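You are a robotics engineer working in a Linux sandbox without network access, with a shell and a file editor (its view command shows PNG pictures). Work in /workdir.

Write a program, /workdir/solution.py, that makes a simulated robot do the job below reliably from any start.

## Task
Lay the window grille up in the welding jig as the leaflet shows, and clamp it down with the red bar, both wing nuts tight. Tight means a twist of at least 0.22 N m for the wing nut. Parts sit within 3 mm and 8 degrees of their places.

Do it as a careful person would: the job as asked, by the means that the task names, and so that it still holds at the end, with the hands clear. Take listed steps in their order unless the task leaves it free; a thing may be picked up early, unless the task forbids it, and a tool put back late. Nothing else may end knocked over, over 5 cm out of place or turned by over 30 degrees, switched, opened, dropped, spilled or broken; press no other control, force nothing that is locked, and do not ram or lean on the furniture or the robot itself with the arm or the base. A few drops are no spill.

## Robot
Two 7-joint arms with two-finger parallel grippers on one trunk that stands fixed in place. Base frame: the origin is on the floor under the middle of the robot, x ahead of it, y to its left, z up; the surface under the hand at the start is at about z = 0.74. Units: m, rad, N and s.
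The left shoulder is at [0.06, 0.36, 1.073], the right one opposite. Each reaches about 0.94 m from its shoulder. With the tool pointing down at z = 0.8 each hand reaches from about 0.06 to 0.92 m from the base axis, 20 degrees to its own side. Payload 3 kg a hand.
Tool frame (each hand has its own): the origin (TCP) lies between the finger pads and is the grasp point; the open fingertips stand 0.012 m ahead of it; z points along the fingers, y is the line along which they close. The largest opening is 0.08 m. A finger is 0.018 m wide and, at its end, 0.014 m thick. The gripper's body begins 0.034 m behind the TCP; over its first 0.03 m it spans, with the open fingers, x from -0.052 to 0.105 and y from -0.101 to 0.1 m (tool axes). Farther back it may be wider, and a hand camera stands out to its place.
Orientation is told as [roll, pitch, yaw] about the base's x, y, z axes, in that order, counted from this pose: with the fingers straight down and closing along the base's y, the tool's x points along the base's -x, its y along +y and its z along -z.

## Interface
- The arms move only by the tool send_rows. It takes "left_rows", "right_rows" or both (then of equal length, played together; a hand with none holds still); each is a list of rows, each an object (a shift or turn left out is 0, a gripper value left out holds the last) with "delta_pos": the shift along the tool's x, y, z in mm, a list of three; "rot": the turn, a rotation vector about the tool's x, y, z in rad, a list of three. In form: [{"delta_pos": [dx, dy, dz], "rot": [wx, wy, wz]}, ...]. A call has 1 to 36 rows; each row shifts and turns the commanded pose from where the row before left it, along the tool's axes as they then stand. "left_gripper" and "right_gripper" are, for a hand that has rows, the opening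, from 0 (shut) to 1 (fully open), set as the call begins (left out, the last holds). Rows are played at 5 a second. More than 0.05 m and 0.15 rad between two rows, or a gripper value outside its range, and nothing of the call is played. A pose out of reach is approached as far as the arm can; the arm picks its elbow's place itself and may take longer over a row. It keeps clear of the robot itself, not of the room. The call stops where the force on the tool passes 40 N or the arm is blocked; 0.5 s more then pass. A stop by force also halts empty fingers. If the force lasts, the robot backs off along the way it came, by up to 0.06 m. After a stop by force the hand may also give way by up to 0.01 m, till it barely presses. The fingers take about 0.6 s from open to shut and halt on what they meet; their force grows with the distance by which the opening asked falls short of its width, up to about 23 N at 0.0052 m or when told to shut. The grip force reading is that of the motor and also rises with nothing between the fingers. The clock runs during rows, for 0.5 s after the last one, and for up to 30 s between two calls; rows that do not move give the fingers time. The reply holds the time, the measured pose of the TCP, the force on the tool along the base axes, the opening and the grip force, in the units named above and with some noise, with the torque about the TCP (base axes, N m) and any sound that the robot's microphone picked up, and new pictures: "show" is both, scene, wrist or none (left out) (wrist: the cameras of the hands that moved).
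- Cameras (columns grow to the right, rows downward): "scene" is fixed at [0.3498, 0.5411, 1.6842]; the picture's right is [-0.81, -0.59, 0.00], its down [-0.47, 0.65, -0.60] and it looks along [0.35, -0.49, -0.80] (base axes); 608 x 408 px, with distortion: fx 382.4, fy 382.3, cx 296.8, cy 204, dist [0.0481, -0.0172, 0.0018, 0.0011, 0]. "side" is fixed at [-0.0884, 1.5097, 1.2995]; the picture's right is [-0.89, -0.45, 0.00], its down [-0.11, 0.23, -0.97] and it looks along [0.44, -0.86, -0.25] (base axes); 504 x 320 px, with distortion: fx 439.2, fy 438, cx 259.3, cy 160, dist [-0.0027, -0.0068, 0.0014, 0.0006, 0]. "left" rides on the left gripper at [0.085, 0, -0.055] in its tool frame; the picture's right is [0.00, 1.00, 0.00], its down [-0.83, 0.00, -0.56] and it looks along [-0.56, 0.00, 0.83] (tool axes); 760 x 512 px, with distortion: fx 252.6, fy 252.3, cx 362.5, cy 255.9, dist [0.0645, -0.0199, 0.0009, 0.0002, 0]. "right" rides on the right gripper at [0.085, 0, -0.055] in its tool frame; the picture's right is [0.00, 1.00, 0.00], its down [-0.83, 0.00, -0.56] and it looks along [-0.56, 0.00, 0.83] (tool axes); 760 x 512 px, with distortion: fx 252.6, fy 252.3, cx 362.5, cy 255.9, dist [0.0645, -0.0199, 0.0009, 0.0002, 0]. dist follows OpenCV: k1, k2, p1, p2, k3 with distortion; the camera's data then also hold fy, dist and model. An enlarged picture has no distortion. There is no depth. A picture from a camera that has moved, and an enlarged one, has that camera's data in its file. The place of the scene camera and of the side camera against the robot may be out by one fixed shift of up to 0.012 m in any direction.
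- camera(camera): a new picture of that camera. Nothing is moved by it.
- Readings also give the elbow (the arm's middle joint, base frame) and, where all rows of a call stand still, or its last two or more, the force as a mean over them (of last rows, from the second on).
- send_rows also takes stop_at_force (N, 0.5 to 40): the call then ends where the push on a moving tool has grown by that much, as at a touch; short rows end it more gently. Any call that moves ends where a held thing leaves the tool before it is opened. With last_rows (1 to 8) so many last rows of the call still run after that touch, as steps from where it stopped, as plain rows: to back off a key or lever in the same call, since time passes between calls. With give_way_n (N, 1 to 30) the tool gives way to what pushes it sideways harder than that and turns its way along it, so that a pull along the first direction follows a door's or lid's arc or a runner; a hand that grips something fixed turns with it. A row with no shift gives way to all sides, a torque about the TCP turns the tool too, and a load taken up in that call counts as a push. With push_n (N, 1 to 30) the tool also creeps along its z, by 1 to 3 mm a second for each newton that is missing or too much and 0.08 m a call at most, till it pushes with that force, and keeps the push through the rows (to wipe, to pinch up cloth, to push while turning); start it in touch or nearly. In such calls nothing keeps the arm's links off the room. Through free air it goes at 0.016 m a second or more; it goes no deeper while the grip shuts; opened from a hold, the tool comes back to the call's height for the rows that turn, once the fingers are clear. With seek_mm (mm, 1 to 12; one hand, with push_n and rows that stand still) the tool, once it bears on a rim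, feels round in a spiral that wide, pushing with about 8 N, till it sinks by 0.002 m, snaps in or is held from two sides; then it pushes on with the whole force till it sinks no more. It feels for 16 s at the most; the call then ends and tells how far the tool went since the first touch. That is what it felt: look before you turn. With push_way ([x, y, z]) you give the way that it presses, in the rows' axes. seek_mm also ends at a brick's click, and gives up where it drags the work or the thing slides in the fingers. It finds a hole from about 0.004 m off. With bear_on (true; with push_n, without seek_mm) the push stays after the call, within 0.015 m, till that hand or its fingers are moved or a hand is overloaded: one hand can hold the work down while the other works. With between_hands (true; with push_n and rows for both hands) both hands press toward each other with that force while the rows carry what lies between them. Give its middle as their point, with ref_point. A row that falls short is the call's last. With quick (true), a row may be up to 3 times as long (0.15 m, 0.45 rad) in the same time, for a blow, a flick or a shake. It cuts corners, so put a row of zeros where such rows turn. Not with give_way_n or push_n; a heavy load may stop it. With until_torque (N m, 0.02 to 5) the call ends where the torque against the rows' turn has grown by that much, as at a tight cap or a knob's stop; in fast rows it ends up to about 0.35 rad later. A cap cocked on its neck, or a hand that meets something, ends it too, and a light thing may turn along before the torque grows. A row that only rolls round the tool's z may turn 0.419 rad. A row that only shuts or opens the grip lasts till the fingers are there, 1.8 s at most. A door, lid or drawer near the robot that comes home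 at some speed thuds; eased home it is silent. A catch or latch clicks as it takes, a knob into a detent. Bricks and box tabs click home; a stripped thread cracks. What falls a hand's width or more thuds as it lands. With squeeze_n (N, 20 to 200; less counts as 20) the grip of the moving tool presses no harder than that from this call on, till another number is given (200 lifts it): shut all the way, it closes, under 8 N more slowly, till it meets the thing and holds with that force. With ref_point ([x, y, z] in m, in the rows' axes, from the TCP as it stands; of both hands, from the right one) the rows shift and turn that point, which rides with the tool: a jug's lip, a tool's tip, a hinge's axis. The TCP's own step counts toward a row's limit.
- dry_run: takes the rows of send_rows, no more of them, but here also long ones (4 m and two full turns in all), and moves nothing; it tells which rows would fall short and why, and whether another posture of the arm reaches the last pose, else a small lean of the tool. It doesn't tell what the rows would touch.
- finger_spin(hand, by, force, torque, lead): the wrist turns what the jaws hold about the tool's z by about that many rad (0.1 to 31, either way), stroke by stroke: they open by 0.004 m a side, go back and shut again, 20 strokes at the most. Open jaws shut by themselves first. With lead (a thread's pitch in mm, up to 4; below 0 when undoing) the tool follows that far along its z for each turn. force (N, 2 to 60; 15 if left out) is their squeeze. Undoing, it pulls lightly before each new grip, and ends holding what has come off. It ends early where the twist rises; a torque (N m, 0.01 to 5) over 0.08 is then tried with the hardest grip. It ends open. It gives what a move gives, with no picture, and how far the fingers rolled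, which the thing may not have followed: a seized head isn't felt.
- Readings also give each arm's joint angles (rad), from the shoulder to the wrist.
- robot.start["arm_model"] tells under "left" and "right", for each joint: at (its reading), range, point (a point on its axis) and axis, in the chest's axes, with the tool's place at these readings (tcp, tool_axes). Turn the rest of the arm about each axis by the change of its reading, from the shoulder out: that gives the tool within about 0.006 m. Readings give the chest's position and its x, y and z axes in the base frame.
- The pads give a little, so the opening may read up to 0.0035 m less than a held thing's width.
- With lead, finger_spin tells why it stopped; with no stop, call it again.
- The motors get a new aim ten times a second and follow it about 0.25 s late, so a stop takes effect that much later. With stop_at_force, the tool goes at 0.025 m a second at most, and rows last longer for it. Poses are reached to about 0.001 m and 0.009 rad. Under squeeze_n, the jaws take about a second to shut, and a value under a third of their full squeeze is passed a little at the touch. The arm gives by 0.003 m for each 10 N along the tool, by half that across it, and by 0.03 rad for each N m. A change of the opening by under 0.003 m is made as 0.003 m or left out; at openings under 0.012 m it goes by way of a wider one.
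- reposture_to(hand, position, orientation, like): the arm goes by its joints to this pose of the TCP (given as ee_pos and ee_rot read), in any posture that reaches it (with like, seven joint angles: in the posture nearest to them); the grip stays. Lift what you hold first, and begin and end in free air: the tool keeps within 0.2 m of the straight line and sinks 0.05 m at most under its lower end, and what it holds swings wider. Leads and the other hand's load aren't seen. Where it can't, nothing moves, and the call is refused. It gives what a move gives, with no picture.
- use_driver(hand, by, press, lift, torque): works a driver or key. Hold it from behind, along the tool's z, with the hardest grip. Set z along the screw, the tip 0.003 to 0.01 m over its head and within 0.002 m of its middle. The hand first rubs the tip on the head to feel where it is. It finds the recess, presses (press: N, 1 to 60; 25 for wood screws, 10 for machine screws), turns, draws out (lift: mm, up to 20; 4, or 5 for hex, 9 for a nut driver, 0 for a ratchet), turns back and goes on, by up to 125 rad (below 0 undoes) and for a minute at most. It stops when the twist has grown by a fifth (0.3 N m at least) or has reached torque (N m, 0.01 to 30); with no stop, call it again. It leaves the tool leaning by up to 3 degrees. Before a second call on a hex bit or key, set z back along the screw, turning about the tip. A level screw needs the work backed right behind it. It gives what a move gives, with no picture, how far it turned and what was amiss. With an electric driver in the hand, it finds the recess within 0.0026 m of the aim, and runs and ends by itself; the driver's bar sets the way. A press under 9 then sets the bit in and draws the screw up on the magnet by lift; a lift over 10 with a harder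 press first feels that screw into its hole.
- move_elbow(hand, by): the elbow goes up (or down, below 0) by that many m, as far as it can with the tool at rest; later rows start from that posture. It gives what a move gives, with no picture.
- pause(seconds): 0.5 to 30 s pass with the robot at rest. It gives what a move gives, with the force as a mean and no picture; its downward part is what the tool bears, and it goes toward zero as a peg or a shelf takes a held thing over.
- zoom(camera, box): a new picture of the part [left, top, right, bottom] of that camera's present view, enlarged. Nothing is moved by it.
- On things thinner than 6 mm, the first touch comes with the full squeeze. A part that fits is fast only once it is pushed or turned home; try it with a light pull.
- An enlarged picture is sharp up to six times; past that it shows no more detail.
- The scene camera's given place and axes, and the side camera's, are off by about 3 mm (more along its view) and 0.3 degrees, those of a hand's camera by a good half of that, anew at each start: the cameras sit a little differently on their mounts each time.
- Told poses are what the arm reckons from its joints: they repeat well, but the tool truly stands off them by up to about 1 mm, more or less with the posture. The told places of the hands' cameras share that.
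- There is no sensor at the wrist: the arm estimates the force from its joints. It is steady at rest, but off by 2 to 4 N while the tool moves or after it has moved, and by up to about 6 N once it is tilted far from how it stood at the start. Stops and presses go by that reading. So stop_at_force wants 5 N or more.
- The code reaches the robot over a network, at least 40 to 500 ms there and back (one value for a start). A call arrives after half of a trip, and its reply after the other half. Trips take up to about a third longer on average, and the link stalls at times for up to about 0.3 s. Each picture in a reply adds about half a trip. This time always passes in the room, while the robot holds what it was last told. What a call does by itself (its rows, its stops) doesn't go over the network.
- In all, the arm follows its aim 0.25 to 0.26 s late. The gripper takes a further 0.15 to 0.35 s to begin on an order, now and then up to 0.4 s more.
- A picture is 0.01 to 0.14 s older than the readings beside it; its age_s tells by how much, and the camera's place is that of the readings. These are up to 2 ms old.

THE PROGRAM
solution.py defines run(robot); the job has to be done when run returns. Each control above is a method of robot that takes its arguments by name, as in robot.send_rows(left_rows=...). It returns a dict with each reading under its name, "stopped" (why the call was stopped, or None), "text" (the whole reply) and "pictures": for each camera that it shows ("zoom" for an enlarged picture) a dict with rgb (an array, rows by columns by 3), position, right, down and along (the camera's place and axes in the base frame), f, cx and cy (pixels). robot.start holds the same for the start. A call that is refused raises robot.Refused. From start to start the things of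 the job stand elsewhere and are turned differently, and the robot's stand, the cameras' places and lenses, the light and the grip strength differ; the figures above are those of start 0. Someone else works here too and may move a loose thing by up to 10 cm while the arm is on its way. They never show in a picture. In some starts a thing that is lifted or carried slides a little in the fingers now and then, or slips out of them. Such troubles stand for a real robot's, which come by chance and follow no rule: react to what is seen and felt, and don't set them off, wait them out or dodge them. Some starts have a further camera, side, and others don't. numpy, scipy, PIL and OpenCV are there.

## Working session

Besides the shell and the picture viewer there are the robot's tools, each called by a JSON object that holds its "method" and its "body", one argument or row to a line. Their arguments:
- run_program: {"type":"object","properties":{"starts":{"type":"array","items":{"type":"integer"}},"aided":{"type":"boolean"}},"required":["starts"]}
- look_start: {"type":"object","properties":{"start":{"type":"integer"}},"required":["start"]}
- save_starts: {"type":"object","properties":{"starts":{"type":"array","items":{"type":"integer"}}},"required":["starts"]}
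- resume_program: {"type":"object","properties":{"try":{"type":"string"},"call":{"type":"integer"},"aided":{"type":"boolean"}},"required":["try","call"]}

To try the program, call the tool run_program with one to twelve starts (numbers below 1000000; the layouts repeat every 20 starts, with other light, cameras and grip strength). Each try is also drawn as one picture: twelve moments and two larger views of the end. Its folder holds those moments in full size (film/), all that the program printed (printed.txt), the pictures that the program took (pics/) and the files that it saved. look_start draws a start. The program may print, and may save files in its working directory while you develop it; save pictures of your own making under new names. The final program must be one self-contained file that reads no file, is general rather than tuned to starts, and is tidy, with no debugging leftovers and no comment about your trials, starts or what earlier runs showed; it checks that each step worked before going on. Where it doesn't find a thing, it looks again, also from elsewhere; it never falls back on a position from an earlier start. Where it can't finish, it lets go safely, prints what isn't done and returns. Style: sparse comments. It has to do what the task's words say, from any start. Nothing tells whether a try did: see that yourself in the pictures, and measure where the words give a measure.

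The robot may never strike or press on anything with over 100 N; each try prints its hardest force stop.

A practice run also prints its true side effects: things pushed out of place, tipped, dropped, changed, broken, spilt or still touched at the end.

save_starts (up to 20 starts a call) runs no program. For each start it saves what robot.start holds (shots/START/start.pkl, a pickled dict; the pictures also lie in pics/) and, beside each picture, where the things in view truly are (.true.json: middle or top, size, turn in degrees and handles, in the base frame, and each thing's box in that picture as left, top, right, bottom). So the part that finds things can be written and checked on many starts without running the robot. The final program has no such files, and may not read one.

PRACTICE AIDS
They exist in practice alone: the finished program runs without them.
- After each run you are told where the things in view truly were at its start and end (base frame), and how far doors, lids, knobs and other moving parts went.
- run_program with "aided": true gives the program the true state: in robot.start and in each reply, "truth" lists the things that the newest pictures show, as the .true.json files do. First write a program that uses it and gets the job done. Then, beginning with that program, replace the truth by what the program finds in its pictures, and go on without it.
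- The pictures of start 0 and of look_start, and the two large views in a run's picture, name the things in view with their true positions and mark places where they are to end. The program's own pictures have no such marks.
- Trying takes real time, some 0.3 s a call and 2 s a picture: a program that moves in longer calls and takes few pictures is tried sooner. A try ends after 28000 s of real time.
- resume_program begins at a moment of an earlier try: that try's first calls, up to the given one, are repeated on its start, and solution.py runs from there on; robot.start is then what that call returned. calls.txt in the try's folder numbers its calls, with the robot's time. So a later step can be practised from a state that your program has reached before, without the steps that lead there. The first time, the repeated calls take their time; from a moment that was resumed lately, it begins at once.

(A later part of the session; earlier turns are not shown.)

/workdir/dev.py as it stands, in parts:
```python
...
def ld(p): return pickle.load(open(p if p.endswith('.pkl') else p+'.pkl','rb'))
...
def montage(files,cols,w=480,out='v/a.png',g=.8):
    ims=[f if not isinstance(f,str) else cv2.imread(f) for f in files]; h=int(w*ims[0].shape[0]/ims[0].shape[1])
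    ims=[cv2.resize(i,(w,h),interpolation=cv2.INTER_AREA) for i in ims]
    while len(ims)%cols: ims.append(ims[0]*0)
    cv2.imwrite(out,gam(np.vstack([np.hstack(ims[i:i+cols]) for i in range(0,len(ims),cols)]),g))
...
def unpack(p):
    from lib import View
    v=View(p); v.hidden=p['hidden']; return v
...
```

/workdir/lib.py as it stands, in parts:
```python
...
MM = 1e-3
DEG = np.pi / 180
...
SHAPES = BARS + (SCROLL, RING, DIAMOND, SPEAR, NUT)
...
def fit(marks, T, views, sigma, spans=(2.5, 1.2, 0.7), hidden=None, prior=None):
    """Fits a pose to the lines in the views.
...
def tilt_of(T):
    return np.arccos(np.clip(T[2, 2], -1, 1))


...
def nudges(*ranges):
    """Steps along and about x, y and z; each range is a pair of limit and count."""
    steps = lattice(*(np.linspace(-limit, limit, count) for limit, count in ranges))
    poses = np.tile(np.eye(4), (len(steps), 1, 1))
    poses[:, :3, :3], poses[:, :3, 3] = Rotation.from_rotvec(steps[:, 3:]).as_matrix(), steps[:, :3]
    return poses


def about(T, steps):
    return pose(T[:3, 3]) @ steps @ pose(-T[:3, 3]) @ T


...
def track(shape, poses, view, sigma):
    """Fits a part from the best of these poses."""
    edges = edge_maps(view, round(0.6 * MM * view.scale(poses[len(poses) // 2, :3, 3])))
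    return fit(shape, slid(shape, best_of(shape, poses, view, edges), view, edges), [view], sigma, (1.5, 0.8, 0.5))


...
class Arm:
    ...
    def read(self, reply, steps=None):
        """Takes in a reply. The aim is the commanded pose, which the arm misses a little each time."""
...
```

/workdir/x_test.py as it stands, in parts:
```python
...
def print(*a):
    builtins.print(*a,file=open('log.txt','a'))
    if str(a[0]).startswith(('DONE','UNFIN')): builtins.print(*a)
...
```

```bash
cd /workdir; cat > lg.sh <<'EOF'
#!/bin/sh
# lg.sh RUN [context]: the lines before each mishap
sed -e 's/out of reach, approached as far as the arm can: //' -e 's/  */ /g' -e 's/\[ /[/g' -e 's/; trying again/ !!/' /workdir/runs/$1/log.txt | grep -v "touch'\]" | grep -B${2:-3} '!!\|UNFIN\|DONE' | cut -c1-150
EOF
chmod +x lg.sh; ./lg.sh 025_start46 4 | head -48; echo; ./lg.sh 025_start47 5 | head -42; echo;  ./lg.sh 025_start49 30 | head -32
```

```text
 #68 inspect True 0.85 [-0.2 0.5 -0. ][-0. 0. 0.] true [0.758, -0.078, 0.762] y90.0 t0
#68 == 3 plain bar cpu23
 #68 choose True l c0.5 at[776.5 277.9 753.8] t0 g-18/90/12 o24 tcp8 p10 roll0 sl48
 #70 again 0.84 [-0. 1.5 -1.9][3.8 -1.1 -0.1] true [0.775, 0.279, 0.756] y-90.0 t0
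the plain bar needs another grip !!
--
 #87 inspect True 0.83 [0. 0.1 0. ][-0. -0. -0.2] true [0.757, 0.129, 0.762] y-90.0 t0
#87 == 4 twisted bar cpu26
 #87 choose True l c0.1 at[776.4 242.2 754. ] t0 g-6/90/12 o24 tcp8 p-5 roll0 sl21
 #89 again 0.98 [-0.4 0.6 0.7][4.6 0.7 -0. ] true [0.775, 0.243, 0.756] y-90.0 t0
the twisted bar needs another grip !!
--
 #106 inspect True 0.83 [0.1 0.1 0. ][-0. -0. -0.1] true [0.757, -0.009, 0.762] y-90.0 t0
#106 == 5 twisted bar cpu29
 #106 choose True l c0.2 at[776. 242.7 754.7] t5 g0/90/12 o24 tcp9 p5 roll0 sl25
 #108 again 0.90 [0.3 0.6 1.1][3.2 -0.2 0. ] true [0.775, 0.243, 0.756] y-90.0 t0
the twisted bar needs another grip !!
 #108 choose True l c0.6 at[776.4 243.3 755.7] t8 g0/90/12 o24 tcp11 p10 roll0 sl70
 #110 again 0.91 [-0.2 0.3 -0.4][3.1 -0.2 -0.1] true [0.775, 0.243, 0.756] y-90.0 t0
the twisted bar needs another grip !!
 #110 choose True l c1.0 at[776.2 243.7 755.3] t11 g-18/90/12 o20 tcp11 p5 roll0 sl41
 #112 again 0.97 [0.4 -1.2 -0.6][-10.9 -0.7 -0.1] true [0.775, 0.243, 0.756] y-90.0 t0
the twisted bar needs another grip !!
--
#197 == 9 scroll cpu43
 #197 choose True r c1.9 at[870.6 -416. 751.9] t11 g0/0/16 o21 tcp15 p-25 roll0 sl48
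 #200 again 0.91 [0.1 1.7 0.2][0.4 1.3 -0.1] true [0.87, -0.415, 0.754] y174.0 t12
 #203 grip 10.4
the grip on the scroll failed !!
--
 #241 track 0.91 [-0.2 -0. 0.1][0. 0.1 0. ]
 #245 lower True [-0.9 0.4 0.2][0.1 -0.1 -0. ] F[2.3 0.9 0.3] w54.8 partz 12.7
 #249 track 0.49 [-1.4 0.2 -3. ][14.5 -0.7 0.8]
 #249 inspect False 0.49 [-1.4 0.2 4.5][7.4 -7.8 -0.2] true [0.811, 0.025, 0.762] y-89.0 t0
the ring does not sit in its place !!
 #249 choose True l c1.7 at[812.2 24.5 764.7] t11 g0/20/56 o64 tcp14 p-15 roll0 sl16
 #252 again 0.68 [1.2 -3.4 -6.1][-4.5 10.3 3.6] true [0.811, 0.025, 0.762] y-89.0 t0
the ring needs another grip !!
--
 #263 track 0.87 [-0.1 -0.1 0.1][-0.1 0.1 -0.1]
 #271 lower False [0.7 -0.1 4.1][-0.1 -0.2 0.1] F[0.8 -3. 9.1] w54.8 partz 17.1
 #275 track 0.94 [1.4 -0.5 3. ][7.1 6.8 0. ]
 #275 inspect False 0.94 [1.4 -0.5 10.5][0. -0.3 0. ] true [0.814, 0.024, 0.774] y-132.0 t0
the ring does not sit in its place !!
--
 #286 track 0.90 [-0.1 0.2 0.1][0.2 0.1 0.1]
 #294 lower False [0.3 -0.6 4.9][-0.3 -0.3 0. ] F[-0.2 -1.1 7.2] w54.8 partz 17.1
 #298 track 0.93 [0.2 -0.9 1.5][6.5 6.4 -0.1]

 #15 observe cl77 lo97 lo97 pl94 pl83 tw91 tw91 ri67 di95 sp96 sp88 wi87 wi77
 #17 observe cl77 lo97 lo97 pl94 pl83 tw91 tw91 sc95 sc92 sc91/t12 sc90/t12 ri97 ri94 di95 sp96 sp88 wi87 wi77
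#17 == 0 long rail cpu18
 #17 choose True l c2.8 at[725. 302.4 754.5] t0 g-24/90/12 o24 tcp9 p-15 roll5 sl15
 #20 again 0.67 [-15.8 0.1 -2.3][8.7 6.5 0. ] true [0.725, 0.337, 0.756] y-90.0 t0
the long rail needs another grip !!
 #20 choose True l c2.5 at[709.2 302.5 752.2] t11 g-18/90/12 o24 tcp12 p-15 roll5 sl13
 #22 again 0.65 [-23. 0.6 1. ][15.2 0.5 -0.8] true [0.674, 0.313, 0.756] y-90.0 t0
the long rail needs another grip !!
 #22 choose True l c2.7 at[724.9 338.7 754.5] t0 g24/90/12 o24 tcp9 p-10 roll5 sl9
 #24 again 0.94 [-0.5 0. 0. ][-0. -0. -0.2] true [0.725, 0.337, 0.756] y-90.0 t0
the fingers met something beside the long rail !!
--
 #217 choose False r c5.3 at[890.4 -464.8 752.9] t12 g7/214/3 o8 tcp15 p-36 roll12 sl270
 #220 again 0.95 [1.5 -0.6 -1.4][-0.6 -0. -0.9] true [0.891, -0.466, 0.753] y-5.0 t11
 #223 grip 3.4
 #226 reposture [-0. 1.2 -0.2 1. 0.9 0.7 -1.2]
 #231 ! ['right hand row 3 (row 3: joint 5, 6 at its end (1 is at the shoulder); short by 0.']
the right arm was stopped on its way !!
 #232 ! ['right hand row 1 (row 1: joint 5, 6 at its end (1 is at the shoulder); short by 0.']
the right arm was stopped on its way !!
 #233 ! ['right hand row 2 (row 2: joint 5, 6 at its end (1 is at the shoulder); short by 0.']
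the right arm was stopped on its way !!
 #234 ! ['right hand row 1 (row 1: joint 5, 6 at its end (1 is at the shoulder); short by 0.']
the right arm was stopped on its way !!
 #235 ! ['right hand row 1 (row 1: joint 5, 6 at its end (1 is at the shoulder); short by 0.']
the right arm was stopped on its way !!
 #236 ! ['right hand row 1 (row 1: joint 5, 6 at its end (1 is at the shoulder); short by 0.']
the right arm was stopped on its way !!
 #237 ! ['right hand row 2 (row 2: joint 5, 6 at its end (1 is at the shoulder); short by 0.']
UNFINISHED 237 Unfinished('the right arm was stopped on its way') 

 #12 observe cl89 lo95 lo94 pl77 pl76 tw92 tw90 wi60/t49 wi60
 #15 observe cl89 lo95 lo94 pl77 pl76 tw92 tw90 ri61 di86 sp100/t16 sp92/t34 wi84 wi80
 #17 observe cl89 lo95 lo94 pl77 pl76 tw92 tw90 sc94 sc94 sc91 sc88/t12 ri91 ri89 di86 sp100/t16 sp92/t34 wi84 wi80
#17 == 0 long rail cpu22
 #17 choose True l c6.5 at[772.9 337. 753.4] t0 g-12/90/12 o24 tcp11 p-30 roll20 sl8
 #20 again 0.88 [0.9 -0.9 -0. ][0. 0. 0.1] true [0.775, 0.337, 0.756] y-90.0 t0
 #23 grip 11.7
 #26 register 0.43 n423 [0.7 -0.9 0.2][0. -0. 0.2]
 #26 track 0.87 [0. -13.9 0.2][0.1 0.1 0.1]
 #26 track 0.79 [0. -14.8 -0. ][0. -0. 0.2]
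 #28 register 0.41 n417 [0.7 -0.9 0.2][-0. -0. 0.2]
 #28 track 0.88 [0.1 1.5 0.2][0.2 -0.3 0. ]
 #28 track 0.83 [0.1 0.2 0. ][0. -0. 0.]
 #30 lower True [-0.3 -0.1 -0. ][-0.3 -0.1 -0.2] F[1.5 1.2 -1.1] w11.7 partz 15.1
 #34 track 0.36 [1.3 -4.8 -0.2][2.7 12.5 0.7]
 #34 inspect False 0.36 [1.3 -4.8 7.3][1.8 -25.3 -0.1] true [0.848, -0.01, 0.766] y180.0 t2
the long rail does not sit in its place !!
 #34 choose False l c0.1 at[743.8 293.8 753.4] t0 g0/90/12 o24 tcp7 p-0 roll0 sl215
 #36 again 0.94 [0.5 -1.4 -0. ][0. 0. -0.1] true [0.746, 0.294, 0.756] y95.0 t0
 #39 grip 11.7
 #46 observe cl89 lo100 lo36/t25 pl96 pl76 tw90 tw85 sc94 sc94 sc91 sc88/t12 ri91 ri89 di82 sp100/t16 sp92/t34 wi84 wi80
 #46 choose False l c0.1 at[539.4 35.4 743.4] t0 g0/90/12 o24 tcp7 p-0 roll0 sl215
 #48 again 0.99 [0.6 -2.4 -0. ][0. 0. 0.] true [0.54, 0.036, 0.746] y10.0 t0
 #51 grip 11.7
 #58 observe cl89 lo100 lo36/t25 pl98 pl76 tw90 tw81 sc94 sc94 sc91 sc88/t12 ri91 ri89 di84 sp100/t16 sp92/t34 wi84 wi80
 #58 choose False l c0.1 at[539.1 37.3 743.3] t0 g0/90/12 o24 tcp7 p-0 roll0 sl215
 #60 again 1.00 [0.2 -2.1 0. ][0. 0. 0.] true [0.54, 0.039, 0.746] y10.0 t0
 #63 grip 11.7
 #70 observe cl89 lo99 lo36/t25 pl96 pl76 tw91 tw83 sc94 sc94 sc91 sc88/t12 ri91 ri89 di86 sp100/t16 sp92/t34 wi84 wi80
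 #70 choose False l c0.1 at[539.4 36.6 743.6] t0 g0/90/12 o24 tcp7 p-0 roll0 sl215
 #72 again 1.00 [0.2 -0.8 0. ][0. 0. 0.1] true [0.54, 0.038, 0.746] y10.0 t0
 #75 grip 11.7
```

```bash
cd /workdir; export OMP_NUM_THREADS=1 OPENBLAS_NUM_THREADS=1; cat > mo.py <<'EOF'
# mo.py cols width run:call ...
from dev import *
import sys
fs=[]
for a in sys.argv[3:]:
    r,cs=a.split(':'); r=r.replace('s','_start'); fs+=[f'runs/{r}/o{int(c):04d}.jpg' for c in cs.split(',')]
montage(fs,int(sys.argv[1]),int(sys.argv[2]),g=1)
EOF
python mo.py 3 520 025s44:203 025s46:70,110,200,249 025s47:20,24 025s49:28,34; grep "^2[4-6] " runs/025_start47/full.txt | cut -c1-260; grep -n "40 N\|passes\|passed" runs/025_start47/full.txt | cut -c1-300
```

```text
25 send_rows l 57.6 [0.7016, 0.3377, 0.785] [-0.002, -0.175, -0.001] [1.0, 0.6, -0.6] [-0.13, 0.0, 0.17] 0.0237 [0.054, 0.67, -0.019, 1.965, 0.023, 0.333, 0.019] [0.3209, 0.3471, 1.269] None
26 send_rows l 59.3 [0.7014, 0.3382, 0.7758] [-0.003, -0.173, -0.001] [0.1, 1.1, 1.0] [-0.09, 0.0, 0.08] 0.0237 [0.052, 0.691, -0.016, 1.957, 0.023, 0.319, 0.017] [0.3251, 0.3482, 1.2639] stopped in row 4 (left hand): the force on the tool changed by as much a
126:171 send_rows r 361.9 [0.8233, -0.2318, 0.7682] [0.0, 0.002, 0.003] [-0.2, -0.8, -2.0] [-0.07, 0.09, 0.13] 0.0503 [0.016, 1.178, 0.26, 1.005, -0.29, 0.991, 0.276] [0.3819, -0.3342, 1.12] stopped in row 1 (right hand): the force on the tool passed its limit at 40 N (the readings are from after th
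```

View /workdir/v/a.png

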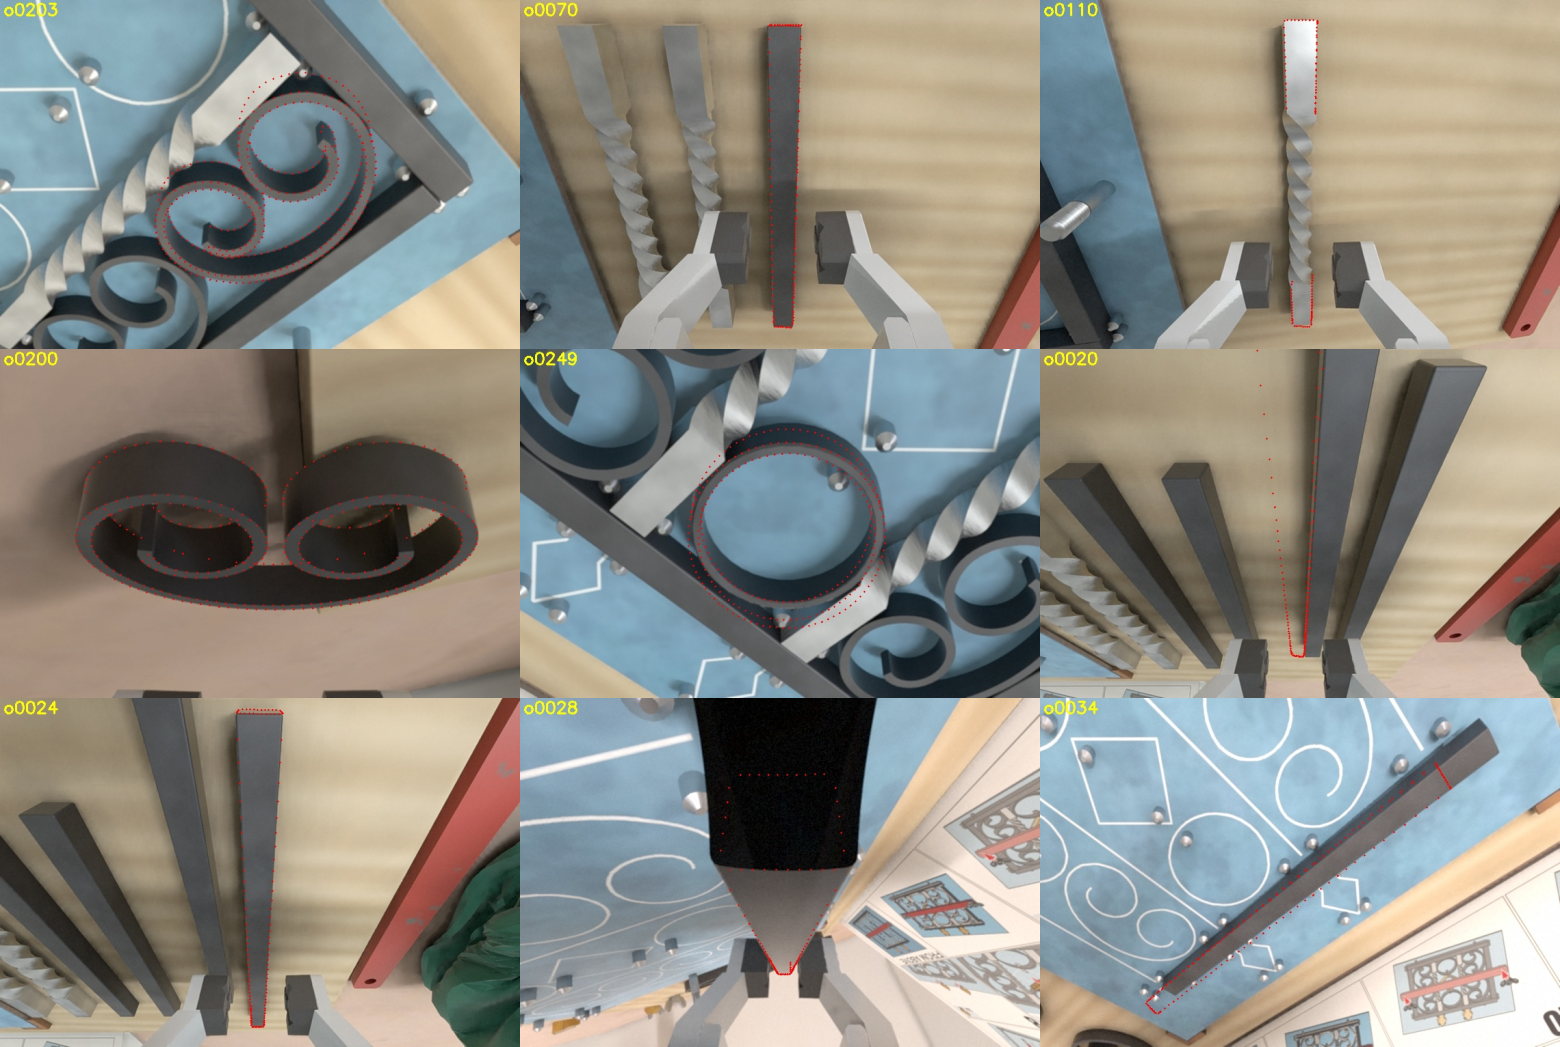

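```bash
cd /workdir
grep "^\(169\|17[0-3]\) " runs/025_start47/full.txt | cut -c1-420; grep "#16[5-9]\|#17[0-9]" runs/025_start47/log.txt | cut -c1-150; grep "#2[34][0-9]" runs/025_start46/log.txt | cut -c1-150;  grep "^24[2-7] " runs/025_start46/full.txt | cut -c1-125; cat runs/025_start4[467]/log.txt | grep -c register;  cat runs/025_start4[467]/log.txt | grep register | cut -c1-80 | head -20
```

```text
169 send_rows r 359.0 [0.8228, -0.2323, 0.7877] [0.002, 0.0, 0.005] [0.6, -0.7, 0.1] [0.0, 0.11, 0.1] 0.0638 [0.005, 1.133, 0.271, 1.04, -0.288, 1.0, 0.276] [0.38, -0.3358, 1.1349] None
170 send_rows r 361.0 [0.8232, -0.2319, 0.7681] [0.002, 0.0, 0.005] [-0.3, 0.0, -1.6] [-0.13, 0.09, 0.2] 0.0638 [0.012, 1.176, 0.262, 1.011, -0.29, 0.986, 0.274] [0.3819, -0.3342, 1.1212] None
171 send_rows r 361.9 [0.8233, -0.2318, 0.7682] [0.0, 0.002, 0.003] [-0.2, -0.8, -2.0] [-0.07, 0.09, 0.13] 0.0503 [0.016, 1.178, 0.26, 1.005, -0.29, 0.991, 0.276] [0.3819, -0.3342, 1.12] stopped in row 1 (right hand): the force on the tool passed its limit at 40 N (the readings are from after the stop); the commanded pose is now the measured one
172 send_rows r 363.5 [0.8221, -0.2327, 0.7815] [-0.002, 0.002, 0.003] [0.3, -0.6, -4.1] [-0.06, 0.07, 0.0] 0.0503 [0.01, 1.145, 0.264, 1.033, -0.286, 0.997, 0.276] [0.3802, -0.335, 1.1307] None
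173 send_rows r 370.3 [0.6628, -0.0968, 0.798] [-0.004, 0.007, -3.14] [-1.1, -1.7, -1.2] [0.07, -0.15, 0.1] 0.0503 [-0.284, 0.944, 0.796, 1.719, -0.867, 0.86, -2.238] [0.3549, -0.3851, 1.2118] None
  #166 track 0.72 [-1.8 -1.5 -4.5][-8.5  7.9  1.7]
  #166 inspect True 0.92 [-0.5 -0.  -0. ][ 0.  -0.   0.4] true [0.749, -0.094, 0.762] y91.0 t0
#166 == 7 scroll cpu48
  #166 choose True r c1.3 at[ 823.1 -233.6  754.6] t0 g0/90/52 o64 tcp12 p-0 roll0 sl139
  #168 again 0.97 [ 0.2 -0.  -0.1][0. 0. 0.] true [0.823, -0.235, 0.756] y-90.0 t0
    #171 ! ['stopped in row 1 (right hand): the force on the tool passed its limit at 40 N (the readings are from after the stop)']
  #171 grip 50.3
  #174 track 0.94 [-0.6  0.2 -0.3][ 0.  -0.   0.5]
  #176 track 0.95 [ 0. -0.  0.][-0. -0. -0.]
    #178 ! ['stopped in row 7 (right hand): touch']
  #231 track 0.77 [-1.5 -1.5 -6. ][ 6.3 -6.4 -0.3]
  #231 inspect True 0.84 [-0.8 -0.7 -0. ][ 0.   0.  -0.7] true [0.714, 0.094, 0.762] y-91.0 t0
#231 == 10 ring cpu57
  #231 choose True r c2.0 at[ 774.2 -270.3  753.5] t0 g0/100/56 o68 tcp14 p-20 roll0 sl14
  #233 again 0.99 [-0.2  0.2  0.1][ 0.  -0.   2.7] true [0.773, -0.271, 0.756] y-90.0 t0
  #236 grip 54.8
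  #239 track 0.91 [0.1 0.1 0.4][-0.1  0.3 -0. ]
  #241 track 0.91 [-0.2 -0.   0.1][0.  0.1 0. ]
  #245 lower True [-0.9  0.4  0.2][ 0.1 -0.1 -0. ] F[2.3 0.9 0.3] w54.8 partz 12.7
  #249 track 0.49 [-1.4  0.2 -3. ][14.5 -0.7  0.8]
  #249 inspect False 0.49 [-1.4  0.2  4.5][ 7.4 -7.8 -0.2] true [0.811, 0.025, 0.762] y-89.0 t0
  #249 choose True l c1.7 at[812.2  24.5 764.7] t11 g0/20/56 o64 tcp14 p-15 roll0 sl16
242 send_rows r 652.6 [0.8136, 0.0252, 0.7917] [-0.004, -0.351, 0.434] [1.6, -1.2, 0.2] [0.18, 0.0, 0.1] 0.0548 [0.534, 1.248
243 send_rows r 655.3 [0.8131, 0.026, 0.7833] [0.0, -0.359, 0.435] [2.5, 1.2, 3.4] [0.06, 0.03, 0.17] 0.0548 [0.532, 1.262, -
244 send_rows r 659.3 [0.8131, 0.026, 0.7825] [0.0, -0.359, 0.435] [2.1, -0.8, -0.2] [0.29, 0.08, -0.01] 0.0548 [0.531, 1.265
245 send_rows r 661.0 [0.8126, 0.0259, 0.7826] [0.001, -0.359, 0.435] [2.3, 0.9, 0.3] [0.25, 0.04, 0.05] 0.0548 [0.531, 1.262
246 send_rows r 663.5 [0.8139, 0.0253, 0.7825] [0.0, -0.361, 0.435] [2.1, -1.7, 2.6] [-0.03, -0.05, 0.0] 0.0599 [0.531, 1.269
247 send_rows r 666.4 [0.8141, 0.025, 0.8224] [0.001, -0.359, 0.435] [1.1, -0.8, -1.2] [0.22, -0.1, 0.15] 0.0596 [0.532, 1.16
0
```

```bash
cd /workdir; export OMP_NUM_THREADS=1 OPENBLAS_NUM_THREADS=1; grep "#15[2-3] " runs/025_start44/log.txt | cut -c1-150; grep "^\(159\|16[0-2]\) " runs/025_start44/full.txt | cut -c1-220
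cat > t7.py <<'EOF'
from dev import *
from lib import *
import glob,re
N={s.name:s for s in SHAPES}; R={}
for r in sorted(glob.glob('runs/025*')):
    for n in re.findall(r'#(\d+) again',open(r+'/log.txt').read()):
        d=ld(f'{r}/o{int(n):04d}'); v=unpack(d); sh=N[d['shape']]
        if tilt_of(d['guess'])>DEG: continue
        steps = nudges((5 * MM, 11), (5 * MM, 11), (0, 1), (0, 1), (0, 1), (2 * MM / sh.radius, 5))
        a=track(sh,about(d['guess'],steps),v,(3,3,.1,.02,.02,5)); b=fit(sh,a.pose,[v],(3,3,.7,.02,.02,5),(1.2,.7))
        R.setdefault(sh.name,[]).append(f'{a.score*100:.0f}/{b.score*100:.0f}({(b.pose-a.pose)[2,3]*1e3:.1f})')
for k in R: print(k,*R[k])
EOF
python t7.py
```

```text
  #152 track 0.74 [-1.2  1.5 -4.5][-6.4  8.4 -0.5]
  #152 inspect True 0.89 [ 0.4 -0.1  0. ][-0. -0. -0.] true [0.615, 0.006, 0.762] y90.0 t0
#152 == 8 scroll cpu33
  #152 choose True r c1.7 at[ 819.  -362.6  752. ] t14 g0/90/52 o64 tcp13 p-10 roll0 sl12
159 send_rows r 355.6 [0.8197, -0.3673, 0.7801] [0.223, -0.265, 0.374] [-0.3, -0.3, -2.1] [0.02, 0.03, -0.03] 0.0506 [-0.024, 1.002, -0.042, 1.318, 0.527, 0.742, -0.826] [0.37, -0.371, 1.1739] None
160 send_rows r 363.8 [0.7236, 0.0408, 1.1735] [0.051, -0.173, 0.082] [0.1, -0.9, -0.6] [0.05, -0.02, 0.19] 0.0506 [0.618, 0.759, -0.145, 0.728, 0.072, 1.482, 0.435] [0.2921, -0.21, 1.2461] None
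161 send_rows r 365.3 [0.7168, 0.0631, 1.1725] [0.042, -0.175, 0.068] [-0.6, -0.9, -1.0] [-0.09, -0.02, 0.03] 0.0506 [0.623, 0.923, -0.134, 0.433, 0.063, 1.614, 0.487] [0.3109, -0.193, 1.198] None
162 send_rows r 371.0 [0.4382, 0.0756, 0.7742] [0.0, -0.175, 0.344] [0.0, -0.5, -0.3] [0.12, 0.04, 0.2] 0.0506 [0.955, 0.579, -0.096, 2.189, -0.159, 0.227, 0.684] [0.2062, -0.1669, 1.2928] None
long rail 92/93(0.0) 96/96(-0.1) 95/94(-0.2) 92/91(-0.1) 46/46(-0.0) 94/96(0.2) 85/84(-0.1) 90/90(0.2) 95/94(-0.0) 88/89(-0.1) 94/96(-0.1) 99/98(0.0) 100/100(0.1) 100/100(0.0) 100/100(0.0) 98/98(0.0) 44/45(-0.0) 98/98(0.0) 99/99(0.0) 99/99(0.0) 99/99(0.0)
plain bar 93/93(-0.3) 91/91(0.2) 96/96(-0.0) 79/80(-0.2) 94/93(0.1) 87/86(0.3)
twisted bar 88/96(0.7) 87/96(0.6) 83/83(-0.2) 83/83(-0.3) 87/95(-0.4) 89/92(0.5) 86/94(0.5)
scroll 95/95(0.0) 95/95(0.3) 99/99(0.1) 90/93(0.5) 66/84(-1.1) 91/94(0.1) 92/92(-0.0) 92/91(-0.1) 98/98(-0.2) 99/98(-0.2) 97/97(-0.1) 98/99(0.2)
ring 98/98(0.4) 96/97(0.4) 99/98(0.3) 97/98(0.3)
diamond 98/98(0.6)
```

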